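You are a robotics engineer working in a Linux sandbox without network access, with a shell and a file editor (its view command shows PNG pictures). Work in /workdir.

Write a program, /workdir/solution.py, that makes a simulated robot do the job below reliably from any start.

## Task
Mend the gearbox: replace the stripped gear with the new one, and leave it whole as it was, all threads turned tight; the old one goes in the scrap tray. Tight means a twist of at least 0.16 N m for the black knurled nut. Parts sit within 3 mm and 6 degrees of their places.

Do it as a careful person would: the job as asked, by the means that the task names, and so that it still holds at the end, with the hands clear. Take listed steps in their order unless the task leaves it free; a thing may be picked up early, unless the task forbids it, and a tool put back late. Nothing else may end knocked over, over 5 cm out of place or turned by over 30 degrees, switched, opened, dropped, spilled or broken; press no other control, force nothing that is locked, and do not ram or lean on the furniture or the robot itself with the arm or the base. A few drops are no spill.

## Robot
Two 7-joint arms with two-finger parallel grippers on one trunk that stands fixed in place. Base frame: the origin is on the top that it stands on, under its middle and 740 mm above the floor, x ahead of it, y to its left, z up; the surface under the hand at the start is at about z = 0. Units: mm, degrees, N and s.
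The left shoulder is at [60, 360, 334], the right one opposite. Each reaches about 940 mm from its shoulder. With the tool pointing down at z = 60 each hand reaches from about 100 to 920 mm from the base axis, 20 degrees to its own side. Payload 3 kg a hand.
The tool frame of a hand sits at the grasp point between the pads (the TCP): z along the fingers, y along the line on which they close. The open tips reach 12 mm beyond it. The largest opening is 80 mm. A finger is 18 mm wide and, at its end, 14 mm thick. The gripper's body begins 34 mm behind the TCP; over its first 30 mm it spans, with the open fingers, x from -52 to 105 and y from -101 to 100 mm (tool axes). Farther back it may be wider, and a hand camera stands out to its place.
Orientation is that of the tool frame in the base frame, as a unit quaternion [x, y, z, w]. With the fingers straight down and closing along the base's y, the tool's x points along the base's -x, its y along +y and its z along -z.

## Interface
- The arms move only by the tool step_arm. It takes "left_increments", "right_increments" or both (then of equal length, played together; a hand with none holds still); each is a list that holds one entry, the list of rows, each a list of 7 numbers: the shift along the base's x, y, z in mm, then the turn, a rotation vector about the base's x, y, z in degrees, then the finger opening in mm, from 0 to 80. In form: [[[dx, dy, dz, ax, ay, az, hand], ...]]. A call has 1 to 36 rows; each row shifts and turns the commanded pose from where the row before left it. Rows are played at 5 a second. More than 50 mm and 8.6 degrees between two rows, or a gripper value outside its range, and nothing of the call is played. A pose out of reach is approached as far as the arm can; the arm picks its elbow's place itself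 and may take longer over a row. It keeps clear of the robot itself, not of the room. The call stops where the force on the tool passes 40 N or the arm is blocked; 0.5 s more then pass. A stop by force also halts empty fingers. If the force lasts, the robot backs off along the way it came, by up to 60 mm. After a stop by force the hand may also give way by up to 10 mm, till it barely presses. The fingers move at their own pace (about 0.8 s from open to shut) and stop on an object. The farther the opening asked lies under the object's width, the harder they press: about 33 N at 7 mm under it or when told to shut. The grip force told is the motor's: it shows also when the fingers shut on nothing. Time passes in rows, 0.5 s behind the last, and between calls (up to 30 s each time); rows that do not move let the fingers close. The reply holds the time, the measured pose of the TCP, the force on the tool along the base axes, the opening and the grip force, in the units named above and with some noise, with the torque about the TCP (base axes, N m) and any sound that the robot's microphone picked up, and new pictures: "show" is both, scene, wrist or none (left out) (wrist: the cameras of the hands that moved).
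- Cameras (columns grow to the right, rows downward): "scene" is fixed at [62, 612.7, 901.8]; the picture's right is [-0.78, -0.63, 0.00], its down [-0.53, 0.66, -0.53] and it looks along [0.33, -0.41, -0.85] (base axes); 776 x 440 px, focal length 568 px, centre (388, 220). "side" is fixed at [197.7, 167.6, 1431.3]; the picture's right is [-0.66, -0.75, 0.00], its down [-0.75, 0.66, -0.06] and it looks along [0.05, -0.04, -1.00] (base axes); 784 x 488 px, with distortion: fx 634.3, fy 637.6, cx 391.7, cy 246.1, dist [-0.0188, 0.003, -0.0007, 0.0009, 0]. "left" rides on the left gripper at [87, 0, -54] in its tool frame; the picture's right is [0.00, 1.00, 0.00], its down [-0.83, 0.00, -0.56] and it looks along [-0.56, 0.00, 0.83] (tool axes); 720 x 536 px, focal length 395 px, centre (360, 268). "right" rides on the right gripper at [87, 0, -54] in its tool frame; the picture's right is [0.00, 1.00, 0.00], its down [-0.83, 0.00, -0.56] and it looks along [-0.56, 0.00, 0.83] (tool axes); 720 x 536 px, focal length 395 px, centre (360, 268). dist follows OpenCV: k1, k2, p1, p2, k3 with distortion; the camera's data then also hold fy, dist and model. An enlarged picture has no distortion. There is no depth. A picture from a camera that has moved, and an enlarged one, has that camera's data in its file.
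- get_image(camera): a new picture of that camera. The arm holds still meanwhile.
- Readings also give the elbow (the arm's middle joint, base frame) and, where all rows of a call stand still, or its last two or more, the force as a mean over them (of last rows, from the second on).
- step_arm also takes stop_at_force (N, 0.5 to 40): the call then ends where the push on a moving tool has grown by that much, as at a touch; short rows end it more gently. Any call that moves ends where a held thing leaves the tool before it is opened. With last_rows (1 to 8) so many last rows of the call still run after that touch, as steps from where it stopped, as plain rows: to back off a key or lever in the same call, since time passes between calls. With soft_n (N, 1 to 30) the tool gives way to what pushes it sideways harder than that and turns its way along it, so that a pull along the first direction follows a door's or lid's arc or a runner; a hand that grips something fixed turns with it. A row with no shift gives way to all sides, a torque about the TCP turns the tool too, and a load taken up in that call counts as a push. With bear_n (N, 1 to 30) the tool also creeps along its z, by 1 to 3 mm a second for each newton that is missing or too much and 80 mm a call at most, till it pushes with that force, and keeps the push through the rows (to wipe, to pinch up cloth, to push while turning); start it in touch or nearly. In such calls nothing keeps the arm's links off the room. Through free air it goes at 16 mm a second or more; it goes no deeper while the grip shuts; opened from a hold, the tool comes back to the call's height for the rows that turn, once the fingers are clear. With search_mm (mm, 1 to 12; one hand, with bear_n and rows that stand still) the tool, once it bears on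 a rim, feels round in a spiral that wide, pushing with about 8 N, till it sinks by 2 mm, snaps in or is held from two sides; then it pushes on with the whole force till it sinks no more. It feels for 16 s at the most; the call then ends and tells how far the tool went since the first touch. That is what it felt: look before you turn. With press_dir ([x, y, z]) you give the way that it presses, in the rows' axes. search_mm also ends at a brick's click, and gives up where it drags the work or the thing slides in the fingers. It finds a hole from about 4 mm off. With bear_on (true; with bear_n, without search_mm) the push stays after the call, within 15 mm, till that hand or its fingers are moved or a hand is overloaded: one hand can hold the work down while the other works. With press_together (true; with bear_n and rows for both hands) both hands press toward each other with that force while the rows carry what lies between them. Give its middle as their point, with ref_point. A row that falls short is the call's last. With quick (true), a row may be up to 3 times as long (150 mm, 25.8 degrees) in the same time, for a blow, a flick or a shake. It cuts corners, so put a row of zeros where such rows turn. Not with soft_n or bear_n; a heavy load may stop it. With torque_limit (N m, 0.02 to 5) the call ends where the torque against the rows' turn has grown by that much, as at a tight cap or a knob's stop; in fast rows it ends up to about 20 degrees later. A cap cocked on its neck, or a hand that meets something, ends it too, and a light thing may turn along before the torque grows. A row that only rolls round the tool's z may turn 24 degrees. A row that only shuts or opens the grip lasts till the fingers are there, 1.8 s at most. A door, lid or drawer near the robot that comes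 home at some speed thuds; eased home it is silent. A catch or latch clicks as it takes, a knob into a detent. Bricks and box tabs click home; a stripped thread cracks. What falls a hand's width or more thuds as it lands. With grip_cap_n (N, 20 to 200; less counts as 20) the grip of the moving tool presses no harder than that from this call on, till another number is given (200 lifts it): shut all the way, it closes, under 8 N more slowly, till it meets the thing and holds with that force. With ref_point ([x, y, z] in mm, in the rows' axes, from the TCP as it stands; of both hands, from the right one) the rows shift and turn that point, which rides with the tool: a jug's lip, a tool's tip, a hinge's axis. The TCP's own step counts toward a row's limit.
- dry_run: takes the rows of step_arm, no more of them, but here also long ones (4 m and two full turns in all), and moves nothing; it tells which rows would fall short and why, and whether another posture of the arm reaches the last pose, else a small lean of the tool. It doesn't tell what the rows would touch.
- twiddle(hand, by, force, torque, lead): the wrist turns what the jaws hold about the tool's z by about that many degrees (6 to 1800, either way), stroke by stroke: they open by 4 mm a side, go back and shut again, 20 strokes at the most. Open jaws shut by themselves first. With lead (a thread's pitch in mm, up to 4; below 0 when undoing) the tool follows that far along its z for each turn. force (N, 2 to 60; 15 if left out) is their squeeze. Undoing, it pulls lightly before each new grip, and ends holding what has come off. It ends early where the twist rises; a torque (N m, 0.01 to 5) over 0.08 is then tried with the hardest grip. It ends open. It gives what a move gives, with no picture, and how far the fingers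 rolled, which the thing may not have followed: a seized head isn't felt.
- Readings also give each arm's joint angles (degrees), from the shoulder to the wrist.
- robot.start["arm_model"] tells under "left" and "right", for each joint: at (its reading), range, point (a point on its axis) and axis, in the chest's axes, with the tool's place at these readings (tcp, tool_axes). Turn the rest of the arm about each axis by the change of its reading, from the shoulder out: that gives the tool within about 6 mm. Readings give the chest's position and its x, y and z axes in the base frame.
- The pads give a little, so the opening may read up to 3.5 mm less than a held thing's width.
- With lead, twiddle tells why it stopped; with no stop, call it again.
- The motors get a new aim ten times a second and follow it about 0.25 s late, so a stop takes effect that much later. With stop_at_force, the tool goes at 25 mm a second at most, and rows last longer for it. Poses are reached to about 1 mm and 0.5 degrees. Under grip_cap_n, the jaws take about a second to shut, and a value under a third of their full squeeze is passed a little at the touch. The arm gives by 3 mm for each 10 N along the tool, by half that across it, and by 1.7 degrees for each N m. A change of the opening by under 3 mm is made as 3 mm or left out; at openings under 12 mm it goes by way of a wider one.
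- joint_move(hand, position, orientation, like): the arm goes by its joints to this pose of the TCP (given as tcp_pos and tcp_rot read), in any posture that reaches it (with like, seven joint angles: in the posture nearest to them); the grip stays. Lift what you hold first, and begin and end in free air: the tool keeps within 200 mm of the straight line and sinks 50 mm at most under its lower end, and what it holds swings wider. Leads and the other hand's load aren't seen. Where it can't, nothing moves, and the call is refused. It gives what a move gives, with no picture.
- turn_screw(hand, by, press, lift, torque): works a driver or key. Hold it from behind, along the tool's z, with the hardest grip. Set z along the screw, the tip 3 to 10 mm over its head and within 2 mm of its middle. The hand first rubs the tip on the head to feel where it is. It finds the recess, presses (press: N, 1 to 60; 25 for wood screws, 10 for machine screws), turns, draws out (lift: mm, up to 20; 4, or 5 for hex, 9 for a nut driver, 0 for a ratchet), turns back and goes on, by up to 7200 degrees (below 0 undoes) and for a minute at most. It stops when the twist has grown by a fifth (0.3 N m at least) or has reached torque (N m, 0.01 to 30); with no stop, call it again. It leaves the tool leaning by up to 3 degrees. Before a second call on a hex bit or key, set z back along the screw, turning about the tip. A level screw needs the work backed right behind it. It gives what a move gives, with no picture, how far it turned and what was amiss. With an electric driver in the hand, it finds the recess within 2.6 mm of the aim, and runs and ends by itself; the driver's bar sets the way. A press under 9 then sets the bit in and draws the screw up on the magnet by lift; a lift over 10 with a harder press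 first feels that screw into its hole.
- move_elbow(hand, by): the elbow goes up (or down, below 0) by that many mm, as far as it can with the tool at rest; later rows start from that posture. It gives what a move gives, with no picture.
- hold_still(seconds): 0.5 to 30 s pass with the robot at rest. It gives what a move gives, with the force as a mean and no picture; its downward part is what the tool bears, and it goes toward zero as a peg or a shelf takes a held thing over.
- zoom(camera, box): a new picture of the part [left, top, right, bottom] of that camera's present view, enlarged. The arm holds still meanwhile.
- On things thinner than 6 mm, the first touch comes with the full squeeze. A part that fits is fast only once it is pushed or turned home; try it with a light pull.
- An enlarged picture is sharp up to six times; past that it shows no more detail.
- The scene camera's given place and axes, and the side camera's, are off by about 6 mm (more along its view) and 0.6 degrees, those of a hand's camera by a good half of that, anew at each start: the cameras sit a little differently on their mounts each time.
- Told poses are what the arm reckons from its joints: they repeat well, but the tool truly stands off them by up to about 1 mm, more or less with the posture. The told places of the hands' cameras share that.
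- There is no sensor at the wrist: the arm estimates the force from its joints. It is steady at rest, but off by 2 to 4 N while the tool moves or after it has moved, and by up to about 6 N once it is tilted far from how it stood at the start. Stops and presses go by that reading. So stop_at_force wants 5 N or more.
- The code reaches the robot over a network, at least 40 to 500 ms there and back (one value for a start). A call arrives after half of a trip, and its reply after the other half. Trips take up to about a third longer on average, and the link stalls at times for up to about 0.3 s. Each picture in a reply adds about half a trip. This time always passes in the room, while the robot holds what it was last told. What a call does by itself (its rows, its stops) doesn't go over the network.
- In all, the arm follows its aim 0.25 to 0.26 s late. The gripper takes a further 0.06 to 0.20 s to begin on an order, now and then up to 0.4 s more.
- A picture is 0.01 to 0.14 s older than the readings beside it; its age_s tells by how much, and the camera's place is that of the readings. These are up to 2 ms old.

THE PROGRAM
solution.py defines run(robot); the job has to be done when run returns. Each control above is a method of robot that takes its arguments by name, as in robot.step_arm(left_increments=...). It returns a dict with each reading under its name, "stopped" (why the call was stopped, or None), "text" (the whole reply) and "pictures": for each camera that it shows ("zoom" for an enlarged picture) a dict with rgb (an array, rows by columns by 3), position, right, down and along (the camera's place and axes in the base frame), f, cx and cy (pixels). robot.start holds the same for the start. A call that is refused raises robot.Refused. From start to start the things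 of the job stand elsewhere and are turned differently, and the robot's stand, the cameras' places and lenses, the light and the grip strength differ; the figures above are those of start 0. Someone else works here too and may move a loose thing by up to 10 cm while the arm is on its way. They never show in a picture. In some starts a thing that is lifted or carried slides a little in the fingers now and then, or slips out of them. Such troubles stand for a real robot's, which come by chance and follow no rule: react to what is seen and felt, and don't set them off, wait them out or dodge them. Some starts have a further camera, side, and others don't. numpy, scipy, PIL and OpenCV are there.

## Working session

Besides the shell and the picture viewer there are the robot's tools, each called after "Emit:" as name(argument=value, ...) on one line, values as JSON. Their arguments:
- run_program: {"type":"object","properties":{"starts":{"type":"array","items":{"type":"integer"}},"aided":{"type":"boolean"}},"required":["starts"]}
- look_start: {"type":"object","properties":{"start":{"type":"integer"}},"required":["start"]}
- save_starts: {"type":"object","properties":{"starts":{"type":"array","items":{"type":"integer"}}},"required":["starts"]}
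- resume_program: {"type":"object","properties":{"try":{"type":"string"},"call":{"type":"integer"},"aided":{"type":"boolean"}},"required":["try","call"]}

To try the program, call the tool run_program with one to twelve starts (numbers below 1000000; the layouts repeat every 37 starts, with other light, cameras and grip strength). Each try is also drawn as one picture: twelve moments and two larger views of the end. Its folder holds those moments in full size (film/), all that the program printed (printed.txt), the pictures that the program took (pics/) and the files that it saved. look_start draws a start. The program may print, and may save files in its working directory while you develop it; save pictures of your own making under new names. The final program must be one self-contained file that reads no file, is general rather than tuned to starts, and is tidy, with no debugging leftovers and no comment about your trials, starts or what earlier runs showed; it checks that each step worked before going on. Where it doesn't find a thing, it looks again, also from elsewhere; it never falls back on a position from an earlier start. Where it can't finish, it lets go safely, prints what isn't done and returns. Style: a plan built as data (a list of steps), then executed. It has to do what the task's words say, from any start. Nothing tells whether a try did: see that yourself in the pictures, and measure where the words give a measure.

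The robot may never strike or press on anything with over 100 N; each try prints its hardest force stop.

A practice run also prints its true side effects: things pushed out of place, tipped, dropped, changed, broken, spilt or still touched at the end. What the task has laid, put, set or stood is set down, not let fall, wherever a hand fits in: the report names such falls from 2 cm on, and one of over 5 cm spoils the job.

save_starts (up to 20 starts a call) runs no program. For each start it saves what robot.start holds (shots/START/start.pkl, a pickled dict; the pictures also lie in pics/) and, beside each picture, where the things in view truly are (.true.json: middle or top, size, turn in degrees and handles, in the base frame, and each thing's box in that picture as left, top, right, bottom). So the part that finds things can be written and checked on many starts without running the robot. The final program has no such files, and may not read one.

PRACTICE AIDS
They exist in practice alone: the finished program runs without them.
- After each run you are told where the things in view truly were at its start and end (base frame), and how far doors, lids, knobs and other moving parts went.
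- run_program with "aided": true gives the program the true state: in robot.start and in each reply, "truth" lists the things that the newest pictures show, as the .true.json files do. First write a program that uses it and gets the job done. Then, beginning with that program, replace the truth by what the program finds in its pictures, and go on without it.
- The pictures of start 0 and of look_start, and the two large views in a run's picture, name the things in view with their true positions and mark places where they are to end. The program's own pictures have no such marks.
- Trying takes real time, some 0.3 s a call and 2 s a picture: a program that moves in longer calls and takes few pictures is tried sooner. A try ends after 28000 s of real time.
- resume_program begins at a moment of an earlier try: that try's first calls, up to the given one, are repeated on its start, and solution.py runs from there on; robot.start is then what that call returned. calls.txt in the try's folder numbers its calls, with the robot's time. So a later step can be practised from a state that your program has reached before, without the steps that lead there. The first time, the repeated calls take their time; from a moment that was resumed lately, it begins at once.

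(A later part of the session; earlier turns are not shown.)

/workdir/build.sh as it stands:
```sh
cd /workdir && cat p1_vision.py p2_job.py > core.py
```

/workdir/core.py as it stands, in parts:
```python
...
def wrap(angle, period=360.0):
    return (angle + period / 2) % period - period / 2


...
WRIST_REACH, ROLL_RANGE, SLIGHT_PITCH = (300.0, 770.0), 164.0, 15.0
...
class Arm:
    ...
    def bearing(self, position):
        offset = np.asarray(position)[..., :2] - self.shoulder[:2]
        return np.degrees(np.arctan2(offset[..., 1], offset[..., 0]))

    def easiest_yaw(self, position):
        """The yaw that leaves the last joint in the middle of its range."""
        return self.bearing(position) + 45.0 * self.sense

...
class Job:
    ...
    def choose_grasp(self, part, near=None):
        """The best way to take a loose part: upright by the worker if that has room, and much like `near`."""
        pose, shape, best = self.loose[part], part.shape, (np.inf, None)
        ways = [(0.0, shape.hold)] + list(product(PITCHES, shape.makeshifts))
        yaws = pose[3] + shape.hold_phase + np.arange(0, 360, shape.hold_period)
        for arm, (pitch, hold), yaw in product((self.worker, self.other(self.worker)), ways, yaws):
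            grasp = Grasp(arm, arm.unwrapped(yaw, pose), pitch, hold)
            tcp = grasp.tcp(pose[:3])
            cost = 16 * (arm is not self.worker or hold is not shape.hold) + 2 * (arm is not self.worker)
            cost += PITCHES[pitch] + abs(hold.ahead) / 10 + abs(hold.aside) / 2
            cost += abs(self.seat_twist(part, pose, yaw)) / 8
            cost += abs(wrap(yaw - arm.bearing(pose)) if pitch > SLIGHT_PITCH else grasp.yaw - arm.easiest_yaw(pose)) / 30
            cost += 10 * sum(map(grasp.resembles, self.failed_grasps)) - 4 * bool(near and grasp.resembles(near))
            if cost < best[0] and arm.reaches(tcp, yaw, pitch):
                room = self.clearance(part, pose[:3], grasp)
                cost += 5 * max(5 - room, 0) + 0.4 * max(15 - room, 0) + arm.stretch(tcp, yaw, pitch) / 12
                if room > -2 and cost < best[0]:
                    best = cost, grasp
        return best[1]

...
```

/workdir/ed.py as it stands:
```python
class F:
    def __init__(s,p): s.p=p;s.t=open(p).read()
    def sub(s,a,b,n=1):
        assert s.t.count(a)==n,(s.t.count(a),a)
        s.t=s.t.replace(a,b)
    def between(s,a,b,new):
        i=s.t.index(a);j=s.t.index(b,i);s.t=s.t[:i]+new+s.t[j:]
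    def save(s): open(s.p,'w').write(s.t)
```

Emit:
run_program(starts=[25], aided=true)

```text
start 25: the program ran to its end; ended at 385 s after 300 calls; force stops 0; side effects: none; picture: runs/034_start25/film.png
truly, at the start (base frame, mm): gearbox frame middle [349.0, 78.0, 72.0], turned -82.0 degrees; blue gear middle [343.0, 123.0, 85.0], turned -82.0 degrees; new gear middle [233.0, 207.0, 21.0], turned -23.0 degrees; green gear middle [351.0, 63.0, 103.0], turned -82.0 degrees; yellow output gear middle [355.0, 34.0, 119.0], turned -82.0 degrees; clear gear cover middle [349.0, 78.0, 120.0], turned -82.0 degrees; black knurled nut middle [338.0, 160.0, 132.0], turned -82.0 degrees; black knurled nut middle [360.0, -4.0, 132.0], turned -82.0 degrees; stripped gear middle [347.0, 93.0, 94.0], turned -82.0 degrees; scrap top [387.0, -178.0, 16.0], turned -88.0 degrees; gearbox repair leaflet middle [600.0, 140.0, 133.0], turned -93.0 degrees; scrap tray middle [387.0, -178.0, 25.0], turned -88.0 degrees; teal t-shirt middle [323.0, 627.0, 45.0], its own corners (two of the hem, then the upper outer ends) [[333.0, 621.0, 55.0], [339.0, 712.0, 1.0], [344.0, 643.0, 1.0], [203.0, 665.0, 1.0]], the middle of its top edge [288.0, 643.0, 4.0], 13% lying open
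truly, at the end (base frame, mm): gearbox frame middle [349.0, 78.0, 72.0], turned -82.0 degrees; blue gear middle [343.0, 123.0, 85.0], turned -82.0 degrees; new gear middle [233.0, 207.0, 21.0], turned -23.0 degrees; green gear middle [351.0, 63.0, 103.0], turned -82.0 degrees; yellow output gear middle [355.0, 34.0, 119.0], turned -82.0 degrees; clear gear cover middle [349.0, 78.0, 120.0], turned -82.0 degrees; black knurled nut middle [338.0, 160.0, 132.0], turned -82.0 degrees; black knurled nut middle [360.0, -4.0, 132.0], turned -82.0 degrees; stripped gear middle [347.0, 93.0, 94.0], turned -82.0 degrees; scrap top [387.0, -178.0, 16.0], turned -88.0 degrees; gearbox repair kit board middle [310.0, 114.0, 6.0], turned -88.0 degrees; teal t-shirt middle [323.0, 627.0, 45.0], its own corners (two of the hem, then the upper outer ends) [[333.0, 621.0, 55.0], [339.0, 712.0, 1.0], [344.0, 643.0, 1.0], [203.0, 665.0, 1.0]], the middle of its top edge [288.0, 643.0, 4.0], 13% lying open; gearbox repair leaflet middle [600.0, 140.0, 133.0], turned -93.0 degrees
every row is in reach
left p 40.0 rel 0 ['.', '.', '.'] [ 19 -37   1 171   0  86   0] err 0.1
left p 40.0 rel 40 ['.', '.', '.'] [ 11 -38  12 171  31  82  24] err 0.1
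left p 40.0 rel -80 ['.', '.', '.'] [ 21 -35 -10 172 -56  60 -50] err 0.3
left p 40.0 rel 80 ['.', '.', '.'] [ 12 -35  17 172  59  63  48] err 0.2
left p 40.0 rel -120 ['.', '.', '.'] [  8 -26  -4 169 -80  29 -66] err 0.3
left hand would fall short: row 1, 2, 3, 4, 5, 6 (row 1: the arm would meet the robot's body; short by 29.0 mm and 0.0 degrees; another posture of the arm reaches the last pose)
left p 40.0 rel 120 ['.', 's1', 'H'] [  90  -46  -83  169  -52    9 -205] err 0.1
left p 50.0 rel 0 ['.', '.', 's6'] [ 19 -32   1 170   0  92   0] err 0.2
left p 50.0 rel 40 ['.', '.', '.'] [ 12 -32  10 171  34  86  22] err 0.2
left p 50.0 rel -80 ['.', '.', '.'] [ 18 -30  -7 172 -64  63 -43] err 0.1
left p 50.0 rel 80 ['.', '.', '.'] [ 14 -31  14 172  66  66  42] err 0.3
left p 50.0 rel -120 ['.', '.', '.'] [  5 -21  -1 166 -98  33 -48] err 0.2
left p 50.0 rel 120 ['.', 'H', 'H'] [ 112  -82 -100  146  -88   28 -186] err 0.3
right b -40 yaw 0 p 0 ['.', '.', '.', 'X']
right b -40 yaw 45 p 0 ['.', 'X', 'X', 'X']
right b -40 yaw 90 p 0 ['.', '.', 'X', 'X']
right b -40 yaw 135 p 0 ['.', '.', '.', 'X']
right b -40 yaw 180 p 0 ['.', '.', '.', 'X']
right b -40 yaw 225 p 0 ['.', 'X', 'X', 'X']
right b -40 yaw 270 p 0 ['.', 'X', 'X', 'X']
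right b -40 yaw 0 p 15 ['.', 'X', 'X', 'X']
right b -40 yaw 180 p -15 ['.', '.', 'X', 'X']
right b -40 yaw 0 p 28 ['.', 'X', 'X', 'X']
right b -10 yaw 0 p 0 ['X', 'X', 'X', 'X']
right b -10 yaw 45 p 0 ['X', 'X', 'X', 'X']
right b -10 yaw 90 p 0 ['X', 'X', 'X', 'X']
right b -10 yaw 135 p 0 ['X', 'X', 'X', 'X']
right b -10 yaw 180 p 0 ['X', 'X', 'X', 'X']
right b -10 yaw 225 p 0 ['X', 'X', 'X', 'X']
right b -10 yaw 270 p 0 ['.', '.', 'X', 'X']
right b -10 yaw 0 p 15 ['X', 'X', 'X', 'X']
right b -10 yaw 180 p -15 ['.', 'X', 'X', 'X']
right b -10 yaw 0 p 28 ['X', 'X', 'X', 'X']
```

```bash
cd /workdir && cat > e35.py <<'E'
from ed import F
f=F('p2_job.py')
f.sub('''            cost += abs(wrap(yaw - arm.bearing(pose)) if pitch > SLIGHT_PITCH else grasp.yaw - arm.easiest_yaw(pose)) / 30
''','''            cost += abs(wrap(yaw - (arm.bearing(pose) if pitch > SLIGHT_PITCH else arm.easiest_yaw(pose)))) / 30
''')
f.save()
E
python3 e35.py && sh build.sh && awk 'length>120{print FILENAME":"FNR": "length}' core.py; python3 t8.py | cut -c1-32 | tr '\n' ';'; timeout 550 python3 mc.py 0 60
printf "import sys;sys.path.insert(0,'/workdir')\nfrom dev import main as run\n" > solution.py
```

```text
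0 r l h21 p40 y-25 c24 st168 c24;1 r l h21 p40 y-15 c25 st447 c26;2 r l h23 p40 y26 c15 st309 c28 ;3 r r h13 p0 y31 c65 135/r465/c3;4 r r h21 p0 y-75 c13 st266 c28 ;5 r l h21 p40 y-5 c69 st201 c23 ;6 r l h23 p28 y-3 c14 st390 c37 ;7 r l h23 p40 y-15 c14 st142 c55;8 l l h13 p0 y-37 c12 144/r518/c;9 l l h21 p40 y-12 c22 st457 c29;10 r r h21 p-15 y-179 c16 st24 c;11 l l h21 p40 y16 c48 st180 c32;12 l l h13 p0 y-51 c36 336/r410/;13 l l h21 p28 y-14 c86 st99 c25;14 l l h21 p40 y-8 c67 st138 c27;15 r r h21 p-15 y34 c38 st393 c2;16 l l h21 p40 y-15 c38 st162 c2;17 r r h23 p-15 y43 c6 st124 c32;18 r r h21 p-15 y-48 c18 st170 c;19 l l h21 p40 y4 c55 st179 c24 ;20 r r h13 p0 y-68 c9 102/r361/c;21 r r h13 p0 y65 c6 255/r708/c2;22 r l h21 p40 y15 c62 st95 c25 ;23 r r h21 p-15 y-40 c17 st197 c;24 l l h21 p40 y-10 c115 st171 c;25 r r h23 p-15 y107 c4 st110 c2;26 l l h21 p40 y-10 c26 st99 c23;27 r l h21 p28 y2 c45 st137 c84 ;28 l l h21 p40 y13 c40 st121 c27;29 r l h21 p40 y-20 c20 st47 c26;30 r r h21 p-15 y64 c25 st101 c3;31 l l h21 p28 y-17 c30 st429 c2;32 r r h13 p0 y-65 c26 97/r424/c;33 l l h21 p40 y-17 c66 st254 c2;34 r r h13 p0 y-52 c27 97/r402/c;35 r r h21 p28 y-69 c22 st277 c2;36 r l h21 p40 y-23 c32 st449 c2;Counter({None: 56, 'no grasp of the new gear': 3, 'there is no room for the green gear': 1}) [36, 40, 50, 53] 185 s
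on table Counter() tight<8 Counter({'green gear': 1})
cover {'tight': 2, 'ok': 133, 'none': 4, 'lean': 81}
green gear {'ok': 100, 'lean': 122, 'tight': 2}
new gear {'ok': 175, 'lean': 166}
nut at the motor's end {'lean': 71, 'ok': 144, 'none': 2, 'tight': 7}
nut at the output end {'ok': 147, 'tight': 5, 'lean': 69, 'none': 3}
yellow gear {'ok': 157, 'lean': 67}
```

Emit:
run_program(starts=[112,113,114,115,116,117,118,119,120,121,122,123], aided=true)

```text
start 112: the program ran to its end; ended at 1123 s after 580 calls; force stops 1, the hardest at 40 N; side effects: none; picture: runs/035_start112/film.png
truly, at the start (base frame, mm): gearbox frame middle [308.0, 27.0, 72.0], turned -106.0 degrees; blue gear middle [321.0, 70.0, 85.0], turned -106.0 degrees; new gear middle [228.0, 283.0, 21.0], turned -112.0 degrees; green gear middle [304.0, 13.0, 103.0], turned -106.0 degrees; yellow output gear middle [296.0, -16.0, 119.0], turned -106.0 degrees; clear gear cover middle [308.0, 27.0, 120.0], turned -106.0 degrees; black knurled nut middle [332.0, 107.0, 132.0], turned -106.0 degrees; black knurled nut middle [285.0, -53.0, 132.0], turned -106.0 degrees; stripped gear middle [313.0, 41.0, 94.0], turned -106.0 degrees; scrap top [403.0, -270.0, 16.0], turned -90.0 degrees; gearbox repair leaflet middle [595.0, 18.0, 133.0], turned -91.0 degrees; scrap tray middle [403.0, -270.0, 25.0], turned -90.0 degrees; gearbox repair kit board middle [337.0, 24.0, 6.0], turned -90.0 degrees
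truly, at the end (base frame, mm): gearbox frame middle [308.0, 26.0, 72.0], turned -107.0 degrees; blue gear middle [320.0, 69.0, 85.0], turned -106.0 degrees; new gear middle [312.0, 40.0, 94.0], turned -106.0 degrees; green gear middle [304.0, 12.0, 103.0], turned -106.0 degrees; yellow output gear middle [295.0, -17.0, 119.0], turned -106.0 degrees; clear gear cover middle [308.0, 26.0, 120.0], turned -107.0 degrees; black knurled nut middle [331.0, 105.0, 132.0], turned 71.0 degrees; black knurled nut middle [284.0, -54.0, 132.0], turned 172.0 degrees; stripped gear middle [402.0, -271.0, 25.0], turned -135.0 degrees; scrap top [403.0, -270.0, 16.0], turned -90.0 degrees; teal t-shirt middle [323.0, 527.0, 45.0], its own corners (two of the hem, then the upper outer ends) [[333.0, 521.0, 55.0], [339.0, 612.0, 1.0], [344.0, 543.0, 1.0], [203.0, 565.0, 1.0]], the middle of its top edge [288.0, 543.0, 4.0], 13% lying open
468 t927 close_on: the fingers missed the nut at the output end
The gearbox is mended and the stripped gear is in the tray.
real 2309 s

start 113: the program ran to its end; ended at 1072 s after 615 calls; force stops 0; side effects: none; picture: runs/035_start113/film.png
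truly, at the start (base frame, mm): gearbox frame middle [353.0, 57.0, 72.0], turned -51.0 degrees; blue gear middle [325.0, 92.0, 85.0], turned -51.0 degrees; new gear middle [249.0, 271.0, 21.0], turned -155.0 degrees; green gear middle [363.0, 45.0, 103.0], turned -51.0 degrees; yellow output gear middle [381.0, 22.0, 119.0], turned -51.0 degrees; clear gear cover middle [353.0, 57.0, 120.0], turned -51.0 degrees; black knurled nut middle [301.0, 121.0, 132.0], turned -51.0 degrees; black knurled nut middle [405.0, -8.0, 132.0], turned -51.0 degrees; stripped gear middle [344.0, 69.0, 94.0], turned -51.0 degrees; scrap top [415.0, -181.0, 16.0], turned -87.0 degrees; scrap tray middle [415.0, -181.0, 25.0], turned -87.0 degrees; gearbox repair leaflet middle [615.0, 151.0, 133.0], turned -92.0 degrees
truly, at the end (base frame, mm): gearbox frame middle [352.0, 56.0, 72.0], turned -50.0 degrees; blue gear middle [323.0, 91.0, 85.0], turned -50.0 degrees; new gear middle [343.0, 68.0, 94.0], turned -86.0 degrees; green gear middle [362.0, 45.0, 103.0], turned -51.0 degrees; yellow output gear middle [381.0, 22.0, 119.0], turned 117.0 degrees; clear gear cover middle [352.0, 57.0, 120.0], turned -50.0 degrees; black knurled nut middle [264.0, 165.0, 20.0], turned 65.0 degrees; black knurled nut middle [228.0, 0.0, 20.0], turned -163.0 degrees; stripped gear middle [415.0, -181.0, 25.0], turned -131.0 degrees; scrap top [415.0, -181.0, 16.0], turned -87.0 degrees; teal t-shirt middle [323.0, 627.0, 45.0], its own corners (two of the hem, then the upper outer ends) [[333.0, 621.0, 55.0], [339.0, 712.0, 1.0], [344.0, 643.0, 1.0], [203.0, 665.0, 1.0]], the middle of its top edge [288.0, 643.0, 4.0], 13% lying open
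330 t710 close_on: the fingers missed the nut at the motor's end
389 t785 find: the nut at the motor's end isn't where a hand gets at it
447 t859 find: the nut at the motor's end isn't where a hand gets at it
503 t930 find: the nut at the motor's end isn't where a hand gets at it
554 t994 find: the nut at the motor's end isn't where a hand gets at it
614 t1068 find: the nut at the motor's end isn't where a hand gets at it
Stopped: the nut at the motor's end isn't where a hand gets at it. Not done: fit the nut at the motor's end; tighten the nut at the motor's end; fit the nut at the output end; tighten the nut at the output end; inspect.
real 1913 s

start 114: the program ran to its end; ended at 1025 s after 520 calls; force stops 0; side effects: none; picture: runs/035_start114/film.png
truly, at the start (base frame, mm): gearbox frame middle [393.0, 172.0, 72.0], turned -88.0 degrees; blue gear middle [391.0, 217.0, 85.0], turned -88.0 degrees; new gear middle [236.0, -24.0, 21.0], turned -86.0 degrees; green gear middle [393.0, 157.0, 103.0], turned -88.0 degrees; yellow output gear middle [394.0, 127.0, 119.0], turned -88.0 degrees; clear gear cover middle [393.0, 172.0, 120.0], turned -88.0 degrees; black knurled nut middle [390.0, 255.0, 132.0], turned -88.0 degrees; black knurled nut middle [395.0, 89.0, 132.0], turned -88.0 degrees; stripped gear middle [392.0, 187.0, 94.0], turned -88.0 degrees; scrap top [375.0, -291.0, 16.0], turned -93.0 degrees; gearbox repair leaflet middle [609.0, 30.0, 133.0], turned -90.0 degrees; teal t-shirt middle [323.0, 527.0, 45.0], its own corners (two of the hem, then the upper outer ends) [[333.0, 521.0, 55.0], [339.0, 612.0, 1.0], [344.0, 543.0, 1.0], [203.0, 565.0, 1.0]], the middle of its top edge [288.0, 543.0, 4.0], 13%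 lying open; scrap tray middle [375.0, -291.0, 25.0], turned -93.0 degrees
truly, at the end (base frame, mm): gearbox frame middle [392.0, 170.0, 72.0], turned -89.0 degrees; blue gear middle [391.0, 215.0, 85.0], turned -89.0 degrees; new gear middle [392.0, 185.0, 94.0], turned -89.0 degrees; green gear middle [392.0, 155.0, 103.0], turned -89.0 degrees; yellow output gear middle [393.0, 125.0, 119.0], turned -101.0 degrees; clear gear cover middle [392.0, 171.0, 120.0], turned -89.0 degrees; black knurled nut middle [390.0, 253.0, 132.0], turned 175.0 degrees; black knurled nut middle [394.0, 87.0, 132.0], turned 172.0 degrees; stripped gear middle [375.0, -293.0, 25.0], turned -137.0 degrees; scrap top [375.0, -291.0, 16.0], turned -93.0 degrees; teal t-shirt middle [323.0, 527.0, 45.0], its own corners (two of the hem, then the upper outer ends) [[333.0, 521.0, 55.0], [339.0, 612.0, 1.0], [344.0, 543.0, 1.0], [203.0, 565.0, 1.0]], the middle of its top edge [288.0, 543.0, 4.0], 13% lying open
79 t168 set_down: stopped in row 24 (right hand): the held thing left the tool; the comm
418 t843 fit: the nut at the output end slid in the fingers
The gearbox is mended and the stripped gear is in the tray.
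real 2204 s

start 115: the program ran to its end; ended at 1228 s after 562 calls; force stops 0; side effects: none; picture: runs/035_start115/film.png
truly, at the start (base frame, mm): gearbox frame middle [332.0, 46.0, 72.0], turned -85.0 degrees; blue gear middle [329.0, 91.0, 85.0], turned -85.0 degrees; new gear middle [222.0, 42.0, 21.0], turned 137.0 degrees; green gear middle [334.0, 31.0, 103.0], turned -85.0 degrees; yellow output gear middle [336.0, 1.0, 119.0], turned -85.0 degrees; clear gear cover middle [332.0, 46.0, 120.0], turned -85.0 degrees; black knurled nut middle [325.0, 128.0, 132.0], turned -85.0 degrees; black knurled nut middle [339.0, -37.0, 132.0], turned -85.0 degrees; stripped gear middle [331.0, 61.0, 94.0], turned -85.0 degrees; scrap top [409.0, -284.0, 16.0], turned -90.0 degrees; scrap tray middle [409.0, -284.0, 25.0], turned -90.0 degrees; gearbox repair leaflet middle [610.0, 8.0, 133.0], turned -90.0 degrees; yellow cloth middle [310.0, -448.0, 20.0], its own corners [[201.0, -410.0, 1.0], [306.0, -462.0, 1.0], [354.0, -529.0, 1.0], [317.0, -385.0, 1.0]], 20% lying open; gearbox repair kit board middle [346.0, 12.0, 6.0], turned -90.0 degrees
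truly, at the end (base frame, mm): gearbox frame middle [332.0, 43.0, 72.0], turned -85.0 degrees; blue gear middle [328.0, 88.0, 85.0], turned -85.0 degrees; new gear middle [331.0, 58.0, 94.0], turned 94.0 degrees; green gear middle [333.0, 28.0, 103.0], turned 167.0 degrees; yellow output gear middle [335.0, -2.0, 119.0], turned -97.0 degrees; clear gear cover middle [332.0, 43.0, 120.0], turned -86.0 degrees; black knurled nut middle [325.0, 126.0, 132.0], turned 112.0 degrees; black knurled nut middle [338.0, -40.0, 132.0], turned 64.0 degrees; stripped gear middle [408.0, -283.0, 25.0], turned -135.0 degrees; scrap top [409.0, -284.0, 16.0], turned -90.0 degrees; teal t-shirt middle [322.0, 527.0, 45.0], its own corners (two of the hem, then the upper outer ends) [[333.0, 522.0, 55.0], [339.0, 612.0, 1.0], [343.0, 544.0, 1.0], [203.0, 566.0, 1.0]], the middle of its top edge [288.0, 543.0, 4.0], 13% lying open
The gearbox is mended and the stripped gear is in the tray.
real 2405 s

start 116: the program ran to its end; ended at 1054 s after 557 calls; force stops 0; side effects: none; picture: runs/035_start116/film.png
truly, at the start (base frame, mm): gearbox frame middle [326.0, -30.0, 72.0], turned -50.0 degrees; blue gear middle [297.0, 4.0, 85.0], turned -50.0 degrees; new gear middle [224.0, 288.0, 21.0], turned 151.0 degrees; green gear middle [336.0, -42.0, 103.0], turned -50.0 degrees; yellow output gear middle [355.0, -65.0, 119.0], turned -50.0 degrees; clear gear cover middle [326.0, -30.0, 120.0], turned -50.0 degrees; black knurled nut middle [272.0, 33.0, 132.0], turned -50.0 degrees; black knurled nut middle [380.0, -94.0, 132.0], turned -50.0 degrees; stripped gear middle [316.0, -19.0, 94.0], turned -50.0 degrees; scrap top [397.0, -248.0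, 16.0], turned -89.0 degrees; gearbox repair leaflet middle [607.0, -5.0, 133.0], turned -90.0 degrees; scrap tray middle [397.0, -248.0, 25.0], turned -89.0 degrees; yellow cloth middle [310.0, -448.0, 20.0], its own corners [[200.0, -410.0, 1.0], [305.0, -462.0, 1.0], [354.0, -529.0, 1.0], [317.0, -385.0, 1.0]], 20% lying open; gearbox repair kit board middle [328.0, 46.0, 6.0], turned -89.0 degrees
truly, at the end (base frame, mm): gearbox frame middle [324.0, -30.0, 72.0], turned -50.0 degrees; blue gear middle [295.0, 4.0, 85.0], turned -50.0 degrees; new gear middle [314.0, -19.0, 94.0], turned -158.0 degrees; green gear middle [333.0, -42.0, 103.0], turned -50.0 degrees; yellow output gear middle [353.0, -65.0, 119.0], turned -38.0 degrees; clear gear cover middle [324.0, -30.0, 120.0], turned -50.0 degrees; black knurled nut middle [270.0, 33.0, 132.0], turned -116.0 degrees; black knurled nut middle [377.0, -94.0, 132.0], turned -104.0 degrees; stripped gear middle [396.0, -248.0, 25.0], turned -135.0 degrees; scrap top [397.0, -248.0, 16.0], turned -89.0 degrees; teal t-shirt middle [323.0, 527.0, 45.0], its own corners (two of the hem, then the upper outer ends) [[333.0, 521.0, 55.0], [339.0, 612.0, 1.0], [344.0, 543.0, 1.0], [203.0, 565.0, 1.0]], the middle of its top edge [288.0, 543.0, 4.0], 13% lying open
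269 t553 close_on: the fingers didn't get round the new gear
The gearbox is mended and the stripped gear is in the tray.
real 2128 s

start 117: the program ran to its end; ended at 1410 s after 854 calls; force stops 0; side effects: none; picture: runs/035_start117/film.png
truly, at the start (base frame, mm): gearbox frame middle [367.0, 56.0, 72.0], turned -81.0 degrees; blue gear middle [360.0, 101.0, 85.0], turned -81.0 degrees; new gear middle [253.0, 254.0, 21.0], turned 40.0 degrees; green gear middle [369.0, 41.0, 103.0], turned -81.0 degrees; yellow output gear middle [374.0, 12.0, 119.0], turned -81.0 degrees; clear gear cover middle [367.0, 56.0, 120.0], turned -81.0 degrees; black knurled nut middle [354.0, 138.0, 132.0], turned -81.0 degrees; black knurled nut middle [380.0, -26.0, 132.0], turned -81.0 degrees; stripped gear middle [365.0, 71.0, 94.0], turned -81.0 degrees; scrap top [418.0, -267.0, 16.0], turned -88.0 degrees; gearbox repair leaflet middle [609.0, 30.0, 133.0], turned -90.0 degrees; scrap tray middle [418.0, -267.0, 25.0], turned -88.0 degrees
truly, at the end (base frame, mm): gearbox frame middle [366.0, 57.0, 72.0], turned -81.0 degrees; blue gear middle [359.0, 101.0, 85.0], turned -81.0 degrees; new gear middle [363.0, 72.0, 94.0], turned 27.0 degrees; green gear middle [368.0, 42.0, 103.0], turned 171.0 degrees; yellow output gear middle [373.0, 12.0, 119.0], turned -93.0 degrees; clear gear cover middle [366.0, 57.0, 120.0], turned -81.0 degrees; black knurled nut middle [353.0, 139.0, 132.0], turned 124.0 degrees; black knurled nut middle [415.0, -47.0, 26.0], turned 104.0 degrees; stripped gear middle [417.0, -267.0, 25.0], turned -134.0 degrees; scrap top [418.0, -267.0, 16.0], turned -88.0 degrees; teal t-shirt middle [323.0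, 527.0, 45.0], its own corners (two of the hem, then the upper outer ends) [[333.0, 521.0, 55.0], [339.0, 612.0, 1.0], [344.0, 543.0, 1.0], [203.0, 565.0, 1.0]], the middle of its top edge [288.0, 543.0, 4.0], 13% lying open
202 t424 draw_off: stopped in row 9 (right hand): the held thing left the tool; the comma
364 t741 close_on: the fingers missed the nut at the motor's end
474 t938 look_at_gearbox: stopped in row 5 (right hand): the held thing left the tool; the comma
561 t1047 find: the nut at the output end isn't where a hand gets at it
637 t1140 find: the nut at the output end isn't where a hand gets at it
709 t1228 find: the nut at the output end isn't where a hand gets at it
785 t1325 find: the nut at the output end isn't where a hand gets at it
853 t1408 find: the nut at the output end isn't where a hand gets at it
Stopped: the nut at the output end isn't where a hand gets at it. Not done: fit the nut at the output end; tighten the nut at the output end; inspect.
real 2618 s

start 118: the program ran to its end; ended at 1027 s after 535 calls; force stops 0; side effects: none; picture: runs/035_start118/film.png
truly, at the start (base frame, mm): gearbox frame middle [352.0, 38.0, 72.0], turned -114.0 degrees; blue gear middle [370.0, 79.0, 85.0], turned -114.0 degrees; new gear middle [236.0, 234.0, 21.0], turned -15.0 degrees; green gear middle [346.0, 24.0, 103.0], turned -114.0 degrees; yellow output gear middle [334.0, -3.0, 119.0], turned -114.0 degrees; clear gear cover middle [352.0, 38.0, 120.0], turned -114.0 degrees; black knurled nut middle [386.0, 114.0, 132.0], turned -114.0 degrees; black knurled nut middle [319.0, -38.0, 132.0], turned -114.0 degrees; stripped gear middle [358.0, 52.0, 94.0], turned -114.0 degrees; scrap top [420.0, -183.0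, 16.0], turned -88.0 degrees; gearbox repair leaflet middle [616.0, 166.0, 133.0], turned -92.0 degrees; scrap tray middle [420.0, -183.0, 25.0], turned -88.0 degrees
truly, at the end (base frame, mm): gearbox frame middle [351.0, 36.0, 72.0], turned -114.0 degrees; blue gear middle [369.0, 76.0, 85.0], turned -114.0 degrees; new gear middle [357.0, 49.0, 94.0], turned -78.0 degrees; green gear middle [345.0, 22.0, 103.0], turned -150.0 degrees; yellow output gear middle [332.0, -5.0, 119.0], turned -102.0 degrees; clear gear cover middle [351.0, 36.0, 120.0], turned -114.0 degrees; black knurled nut middle [385.0, 111.0, 132.0], turned 29.0 degrees; black knurled nut middle [317.0, -40.0, 132.0], turned 55.0 degrees; stripped gear middle [418.0, -182.0, 25.0], turned -133.0 degrees; scrap top [419.0, -183.0, 16.0], turned -88.0 degrees; teal t-shirt middle [323.0, 627.0, 45.0], its own corners (two of the hem, then the upper outer ends) [[333.0, 621.0, 55.0], [339.0, 712.0, 1.0], [344.0, 643.0, 1.0], [203.0, 665.0, 1.0]], the middle of its top edge [288.0, 643.0, 4.0], 13% lying open
The gearbox is mended and the stripped gear is in the tray.
real 2160 s

start 119: the program ran to its end; ended at 1146 s after 547 calls; force stops 0; side effects: none; picture: runs/035_start119/film.png
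truly, at the start (base frame, mm): gearbox frame middle [384.0, -78.0, 72.0], turned -87.0 degrees; blue gear middle [381.0, -33.0, 85.0], turned -87.0 degrees; new gear middle [265.0, 60.0, 21.0], turned -165.0 degrees; green gear middle [385.0, -92.0, 103.0], turned -87.0 degrees; yellow output gear middle [387.0, -122.0, 119.0], turned -87.0 degrees; clear gear cover middle [384.0, -77.0, 120.0], turned -87.0 degrees; black knurled nut middle [379.0, 5.0, 132.0], turned -87.0 degrees; black knurled nut middle [389.0, -160.0, 132.0], turned -87.0 degrees; stripped gear middle [383.0, -63.0, 94.0], turned -87.0 degrees; scrap top [399.0, -285.0, 16.0], turned -91.0 degrees; gearbox repair leaflet middle [611.0, 6.0, 133.0], turned -88.0 degrees; scrap tray middle [399.0, -285.0, 25.0], turned -91.0 degrees; yellow cloth middle [310.0, -498.0, 20.0], its own corners [[200.0, -460.0, 1.0], [305.0, -512.0, 1.0], [354.0, -579.0, 1.0], [317.0, -435.0, 1.0]], 20% lying open; gearbox repair kit board middle [339.0, 11.0, 6.0], turned -91.0 degrees
truly, at the end (base frame, mm): gearbox frame middle [384.0, -76.0, 72.0], turned -87.0 degrees; blue gear middle [382.0, -31.0, 85.0], turned -87.0 degrees; new gear middle [383.0, -61.0, 94.0], turned -159.0 degrees; green gear middle [385.0, -91.0, 103.0], turned -15.0 degrees; yellow output gear middle [386.0, -121.0, 119.0], turned 18.0 degrees; clear gear cover middle [384.0, -76.0, 120.0], turned -87.0 degrees; black knurled nut middle [380.0, 7.0, 132.0], turned 116.0 degrees; black knurled nut middle [388.0, -159.0, 132.0], turned -153.0 degrees; stripped gear middle [402.0, -285.0, 25.0], turned -135.0 degrees; scrap top [400.0, -285.0, 16.0], turned -91.0 degrees; teal t-shirt middle [323.0, 477.0, 45.0], its own corners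 (two of the hem, then the upper outer ends) [[333.0, 472.0, 55.0], [339.0, 562.0, 1.0], [344.0, 493.0, 1.0], [203.0, 515.0, 1.0]], the middle of its top edge [288.0, 493.0, 4.0], 13% lying open
The gearbox is mended and the stripped gear is in the tray.
real 2898 s

start 120: the program ran to its end; ended at 1077 s after 557 calls; force stops 0; side effects: none; picture: runs/035_start120/film.png
truly, at the start (base frame, mm): gearbox frame middle [303.0, 13.0, 72.0], turned -106.0 degrees; blue gear middle [316.0, 56.0, 85.0], turned -106.0 degrees; new gear middle [258.0, 287.0, 21.0], turned 75.0 degrees; green gear middle [299.0, -1.0, 103.0], turned -106.0 degrees; yellow output gear middle [291.0, -30.0, 119.0], turned -106.0 degrees; clear gear cover middle [303.0, 13.0, 120.0], turned -106.0 degrees; black knurled nut middle [326.0, 93.0, 132.0], turned -106.0 degrees; black knurled nut middle [280.0, -67.0, 132.0], turned -106.0 degrees; stripped gear middle [307.0, 27.0, 94.0], turned -106.0 degrees; scrap top [416.0, -242.0, 16.0], turned -87.0 degrees; gearbox repair leaflet middle [622.0, 19.0, 133.0], turned -90.0 degrees; scrap tray middle [416.0, -242.0, 25.0], turned -87.0 degrees; teal t-shirt middle [323.0, 527.0, 45.0], its own corners (two of the hem, then the upper outer ends) [[333.0, 521.0, 55.0], [339.0, 612.0, 1.0], [344.0, 543.0, 1.0], [203.0, 565.0, 1.0]], the middle of its top edge [288.0, 543.0, 4.0], 13% lying open; gearbox repair kit board middle [338.0, 49.0, 6.0], turned -87.0 degrees
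truly, at the end (base frame, mm): gearbox frame middle [302.0, 15.0, 72.0], turned -106.0 degrees; blue gear middle [314.0, 59.0, 85.0], turned -106.0 degrees; new gear middle [306.0, 30.0, 94.0], turned -178.0 degrees; green gear middle [298.0, 1.0, 103.0], turned -142.0 degrees; yellow output gear middle [289.0, -28.0, 119.0], turned -94.0 degrees; clear gear cover middle [302.0, 15.0, 120.0], turned -106.0 degrees; black knurled nut middle [325.0, 95.0, 132.0], turned 71.0 degrees; black knurled nut middle [279.0, -64.0, 132.0], turned 55.0 degrees; stripped gear middle [415.0, -242.0, 25.0], turned -133.0 degrees; scrap top [416.0, -242.0, 16.0], turned -87.0 degrees; teal t-shirt middle [323.0, 527.0, 45.0], its own corners (two of the hem, then the upper outer ends) [[333.0, 521.0, 55.0], [339.0, 612.0, 1.0], [344.0, 543.0, 1.0], [203.0, 565.0, 1.0]], the middle of its top edge [288.0, 543.0, 4.0], 13% lying open
288 t602 close_on: the fingers missed the yellow gear
The gearbox is mended and the stripped gear is in the tray.
real 2279 s

start 121: the program ran to its end; ended at 1018 s after 535 calls; force stops 1, the hardest at 40 N; side effects: none; picture: runs/035_start121/film.png
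truly, at the start (base frame, mm): gearbox frame middle [273.0, 22.0, 72.0], turned -94.0 degrees; blue gear middle [276.0, 66.0, 85.0], turned -94.0 degrees; new gear middle [272.0, 178.0, 21.0], turned 33.0 degrees; green gear middle [272.0, 7.0, 103.0], turned -94.0 degrees; yellow output gear middle [269.0, -23.0, 119.0], turned -94.0 degrees; clear gear cover middle [273.0, 22.0, 120.0], turned -94.0 degrees; black knurled nut middle [279.0, 104.0, 132.0], turned -94.0 degrees; black knurled nut middle [266.0, -61.0, 132.0], turned -94.0 degrees; stripped gear middle [274.0, 37.0, 94.0], turned -94.0 degrees; scrap top [398.0, -254.0, 16.0], turned -89.0 degrees; gearbox repair leaflet middle [596.0, 81.0, 133.0], turned -89.0 degrees; scrap tray middle [398.0, -254.0, 25.0], turned -89.0 degrees; gearbox repair kit board middle [328.0, 40.0, 6.0], turned -89.0 degrees
truly, at the end (base frame, mm): gearbox frame middle [271.0, 19.0, 72.0], turned -95.0 degrees; blue gear middle [275.0, 64.0, 85.0], turned -95.0 degrees; new gear middle [273.0, 34.0, 94.0], turned -131.0 degrees; green gear middle [270.0, 4.0, 103.0], turned -94.0 degrees; yellow output gear middle [268.0, -26.0, 119.0], turned -95.0 degrees; clear gear cover middle [272.0, 19.0, 120.0], turned -95.0 degrees; black knurled nut middle [278.0, 102.0, 132.0], turned 78.0 degrees; black knurled nut middle [264.0, -64.0, 132.0], turned 169.0 degrees; stripped gear middle [398.0, -254.0, 25.0], turned -135.0 degrees; scrap top [398.0, -254.0, 16.0], turned -89.0 degrees; teal t-shirt middle [322.0, 527.0, 45.0], its own corners (two of the hem, then the upper outer ends) [[333.0, 522.0, 55.0], [339.0, 612.0, 1.0], [343.0, 544.0, 1.0], [203.0, 566.0, 1.0]], the middle of its top edge [288.0, 543.0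, 4.0], 13% lying open
The gearbox is mended and the stripped gear is in the tray.
real 2106 s

start 122: the program ran to its end; ended at 1137 s after 602 calls; force stops 0; side effects: none; picture: runs/035_start122/film.png
truly, at the start (base frame, mm): gearbox frame middle [332.0, -62.0, 72.0], turned -61.0 degrees; blue gear middle [310.0, -22.0, 85.0], turned -61.0 degrees; new gear middle [226.0, 273.0, 21.0], turned 61.0 degrees; green gear middle [339.0, -75.0, 103.0], turned -61.0 degrees; yellow output gear middle [353.0, -101.0, 119.0], turned -61.0 degrees; clear gear cover middle [332.0, -62.0, 120.0], turned -61.0 degrees; black knurled nut middle [292.0, 11.0, 132.0], turned -61.0 degrees; black knurled nut middle [371.0, -134.0, 132.0], turned -61.0 degrees; stripped gear middle [325.0, -48.0, 94.0], turned -61.0 degrees; scrap top [412.0, -265.0, 16.0], turned -90.0 degrees; gearbox repair leaflet middle [609.0, 30.0, 133.0], turned -90.0 degrees; scrap tray middle [412.0, -265.0, 25.0], turned -90.0 degrees; yellow cloth middle [310.0, -448.0, 20.0], its own corners [[200.0, -410.0, 1.0], [305.0, -462.0, 1.0], [354.0, -529.0, 1.0], [317.0, -385.0, 1.0]], 20% lying open; gearbox repair kit board middle [347.0, 30.0, 6.0], turned -90.0 degrees
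truly, at the end (base frame, mm): gearbox frame middle [331.0, -59.0, 72.0], turned -63.0 degrees; blue gear middle [311.0, -19.0, 85.0], turned -63.0 degrees; new gear middle [324.0, -46.0, 94.0], turned 9.0 degrees; green gear middle [338.0, -73.0, 103.0], turned -62.0 degrees; yellow output gear middle [352.0, -99.0, 119.0], turned -157.0 degrees; clear gear cover middle [332.0, -59.0, 120.0], turned -63.0 degrees; black knurled nut middle [293.0, 14.0, 132.0], turned -69.0 degrees; black knurled nut middle [369.0, -133.0, 132.0], turned -132.0 degrees; stripped gear middle [415.0, -265.0, 25.0], turned -135.0 degrees; scrap top [412.0, -265.0, 16.0], turned -90.0 degrees; teal t-shirt middle [323.0, 527.0, 45.0], its own corners (two of the hem, then the upper outer ends) [[333.0, 521.0, 55.0], [339.0, 612.0, 1.0], [344.0, 543.0, 1.0], [203.0, 565.0, 1.0]], the middle of its top edge [288.0, 543.0, 4.0], 13% lying open
309 t636 close_on: the fingers missed the yellow gear
The gearbox is mended and the stripped gear is in the tray.
real 2330 s

start 123: the program ran to its end; ended at 1119 s after 545 calls; force stops 0; side effects: none; picture: runs/035_start123/film.png
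truly, at the start (base frame, mm): gearbox frame middle [327.0, -66.0, 72.0], turned -55.0 degrees; blue gear middle [301.0, -29.0, 85.0], turned -55.0 degrees; new gear middle [257.0, 119.0, 21.0], turned -174.0 degrees; green gear middle [336.0, -78.0, 103.0], turned -55.0 degrees; yellow output gear middle [353.0, -103.0, 119.0], turned -55.0 degrees; clear gear cover middle [327.0, -66.0, 120.0], turned -55.0 degrees; black knurled nut middle [279.0, 2.0, 132.0], turned -55.0 degrees; black knurled nut middle [375.0, -134.0, 132.0], turned -55.0 degrees; stripped gear middle [319.0, -54.0, 94.0], turned -55.0 degrees; scrap top [414.0, -307.0, 16.0], turned -89.0 degrees; gearbox repair leaflet middle [610.0, -11.0, 133.0], turned -89.0 degrees; scrap tray middle [414.0, -307.0, 25.0], turned -89.0 degrees; yellow cloth middle [310.0, -498.0, 20.0], its own corners [[200.0, -460.0, 1.0], [305.0, -512.0, 1.0], [354.0, -579.0, 1.0], [317.0, -435.0, 1.0]], 20% lying open
truly, at the end (base frame, mm): gearbox frame middle [326.0, -62.0, 72.0], turned -56.0 degrees; blue gear middle [302.0, -24.0, 85.0], turned -57.0 degrees; new gear middle [318.0, -49.0, 94.0], turned -128.0 degrees; green gear middle [335.0, -74.0, 103.0], turned -56.0 degrees; yellow output gear middle [351.0, -100.0, 119.0], turned 76.0 degrees; clear gear cover middle [326.0, -62.0, 120.0], turned -56.0 degrees; black knurled nut middle [280.0, 7.0, 132.0], turned -90.0 degrees; black knurled nut middle [372.0, -131.0, 132.0], turned -127.0 degrees; stripped gear middle [415.0, -306.0, 25.0], turned -133.0 degrees; scrap top [414.0, -307.0, 16.0], turned -89.0 degrees; teal t-shirt middle [323.0, 477.0, 45.0], its own corners (two of the hem, then the upper outer ends) [[333.0, 472.0, 55.0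], [339.0, 562.0, 1.0], [344.0, 493.0, 1.0], [203.0, 515.0, 1.0]], the middle of its top edge [288.0, 493.0, 4.0], 13% lying open
The gearbox is mended and the stripped gear is in the tray.
real 2474 s
```

```bash
cd /workdir && awk '$1>=322 && $1<=350' runs/035_start113/trace.txt | cut -c1-190
```

```text
 322  690.1    . r step [ 0.   0.  48.9  0. ] p [351.0, 55.3, 184.6] F [1.0, -1.4, 0.2] Mz 0.0 op 0.0   
 322  690.1  fit nut at the motor's end
 322  690.1   take_upright nut at the motor's end right
 322  690.1    take nut at the motor's end
 322  690.1     find nut at the motor's end
 322  690.1      choose_grasp nut at the motor's end
 322  690.1      choose_grasp  -> <right y258 p0 h16/0>
 323  691.5      . r step [ 0.   0.  30.4  0. ] p [351.2, 55.3, 215.2] F [0.1, -0.8, -1.2] Mz -0.02 op 79.7   
 324  694.8      . r join  p [280.1, 227.8, 214.8] F [-1.1, -2.0, -1.5] Mz 0.11 op 79.7 [  49   22   23  108  -11   52 -182]  
 325  696.1      . r step [  0.   -0.2 -49.8  -0.1] p [279.9, 227.4, 165.1] F [-0.9, -1.3, 0.2] Mz 0.06 op 79.7   
 326  696.1      glimpse nut at the motor's end [280.1 227.6  12. ] 14 -> (0.76, [280.1 225.6  12.    0. ])
 326  696.1      sight nut at the motor's end [280.1 225.6  12.    0. ] -> (0.62, [280.9 226.6  12.    2.6])
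 326  696.1      choose_grasp nut at the motor's end <right y258 p0 h16/0>
 326  696.1      choose_grasp  -> <right y142 p0 h19.5/0>
 326  696.1     find  -> <right y142 p0 h19.5/0>
 326  696.1     close_on nut at the motor's end [280.9 226.6  12.    2.6] <right y142 p0 h19.5/0>
 327  700.5      . r step [   0.1   -0.6    0.  -116.7] p [280.1, 227.7, 165.2] F [0.6, -2.0, -0.3] Mz 0.07 op 35.6   
 328  706.1      . r step [   0.8   -1.1 -117.2    0. ] 11.0 p [280.3, 227.5, 47.5] F [1.4, -2.2, 0.3] Mz 0.2 op 35.6   
 329  708.8      . r step [  0.6  -0.9 -16.   -0. ] 8.0 p [281.5, 226.5, 31.1] F [-0.2, -1.4, -0.9] Mz 0.18 op 35.6   
 330  710.3      . r step [0. 0. 0. 0.] p [281.5, 226.4, 31.1] F [-0.2, -1.4, -0.9] Mz 0.18 op 0.0   
 330  710.3      TROUBLE in close_on : the fingers missed the nut at the motor's end
 330  710.3  recover 
 331  712.4   . r step [  0.    0.  153.9   0. ] p [281.0, 226.2, 185.4] F [-0.3, -2.2, -0.7] Mz -0.05 op 0.0   
 331  712.4   locate nut at the motor's end
 331  712.4    scan nut at the motor's end ()
 332  713.5     . r step [ 0.   0.  29.6  0. ] p [280.7, 226.3, 215.3] F [0.1, -2.6, 0.4] Mz 0.05 op 0.0   
 333  717.3     . r join  p [330.1, 50.1, 519.5] F [0.7, -1.9, -0.4] Mz -0.01 op 0.0 [ 71  -6 -18  97  10  98  54]  
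 334  717.3     glimpse nut at the motor's end [334. 110.  12.] (200.00, 410.00) -> (0.73, [264. 164.  12.   0.])
 334  717.3    scan  -> [264. 164.  12.   0.]
 334  717.3  fit nut at the motor's end
 334  717.3   take_upright nut at the motor's end right
 334  717.3    take nut at the motor's end
 334  717.3     find nut at the motor's end
 334  717.3      choose_grasp nut at the motor's end
 334  717.3      scan nut at the motor's end ([264. 164.  12.   0.])
 335  719.1       . r join  p [330.4, 49.9, 519.5] F [0.5, -2.2, -0.2] Mz -0.01 op 0.0 [ 70  -6 -18  97  10  98  54]  
 336  719.1       glimpse nut at the motor's end [334. 110.  12.] (200.00, 410.00) -> (0.51, [ 378. -240.   12.    0.])
 337  721.2       . r join  p [350.1, -120.4, 469.7] F [-0.1, -2.5, 0.1] Mz -0.05 op 0.0 [ 45 -23  -6 120   2  97  19]  
 338  721.2       glimpse nut at the motor's end [334. 110.  12.] (200.00, 410.00) -> (0.46, [256.  88.  12.   0.])
 339  723.7       . r join  p [359.5, 160.0, 470.0] F [-0.3, -2.3, -1.1] Mz 0.01 op 0.0 [ 52  17   6  74   8 101  39]  
 340  723.7       glimpse nut at the motor's end [334. 110.  12.] (200.00, 410.00) -> (0.42, [ 374. -238.   12.    0.])
 340  723.7      scan  -> [ 378. -240.   12.    0.]
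 340  723.7      choose_grasp nut at the motor's end
 340  723.7      scan nut at the motor's end ([264. 164.  12.   0.], [ 378. -240.   12.    0.])
 341  726.4       . r join  p [329.7, 49.5, 520.0] F [0.4, -1.6, -1.1] Mz 0.03 op 0.0 [ 72  -6 -19  97  10  98  54]  
 342  726.4       glimpse nut at the motor's end [334. 110.  12.] (200.00, 410.00) -> (0.48, [ 462. -238.   12.    0.])
 343  728.4       . r join  p [350.1, -120.7, 470.1] F [0.5, -1.7, 0.0] Mz 0.17 op 0.0 [ 45 -24  -6 121   2  97  19]  
 344  728.4       glimpse nut at the motor's end [334. 110.  12.] (200.00, 410.00) -> (0.49, [256.  88.  12.   0.])
 345  730.9       . r join  p [359.7, 160.4, 469.7] F [1.4, -1.7, -0.9] Mz 0.2 op 0.0 [ 52  17   6  74   7 101  39]  
 346  730.9       glimpse nut at the motor's end [334. 110.  12.] (200.00, 410.00) -> (0.44, [202. 154.  12.   0.])
 346  730.9      scan  -> [256.  88.  12.   0.]
 346  730.9      choose_grasp nut at the motor's end
 346  730.9      scan nut at the motor's end ([264. 164.  12.   0.], [ 378. -240.   12.    0.], [256.  88.  12.   0.])
 347  733.6       . r join  p [330.2, 49.5, 519.7] F [0.7, -2.4, 0.7] Mz 0.04 op 0.0 [ 71  -6 -18  97  10  98  54]  
 348  733.6       glimpse nut at the motor's end [334. 110.  12.] (200.00, 410.00) -> (0.48, [ 462. -238.   12.    0.])
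 349  735.7       . r join  p [349.8, -120.4, 470.2] F [0.0, -1.9, -0.6] Mz -0.15 op 0.0 [ 44 -24  -6 120   3  97  19]  
 350  735.7       glimpse nut at the motor's end [334. 110.  12.] (200.00, 410.00) -> (0.45, [ 240. -280.   12.    0.])
```

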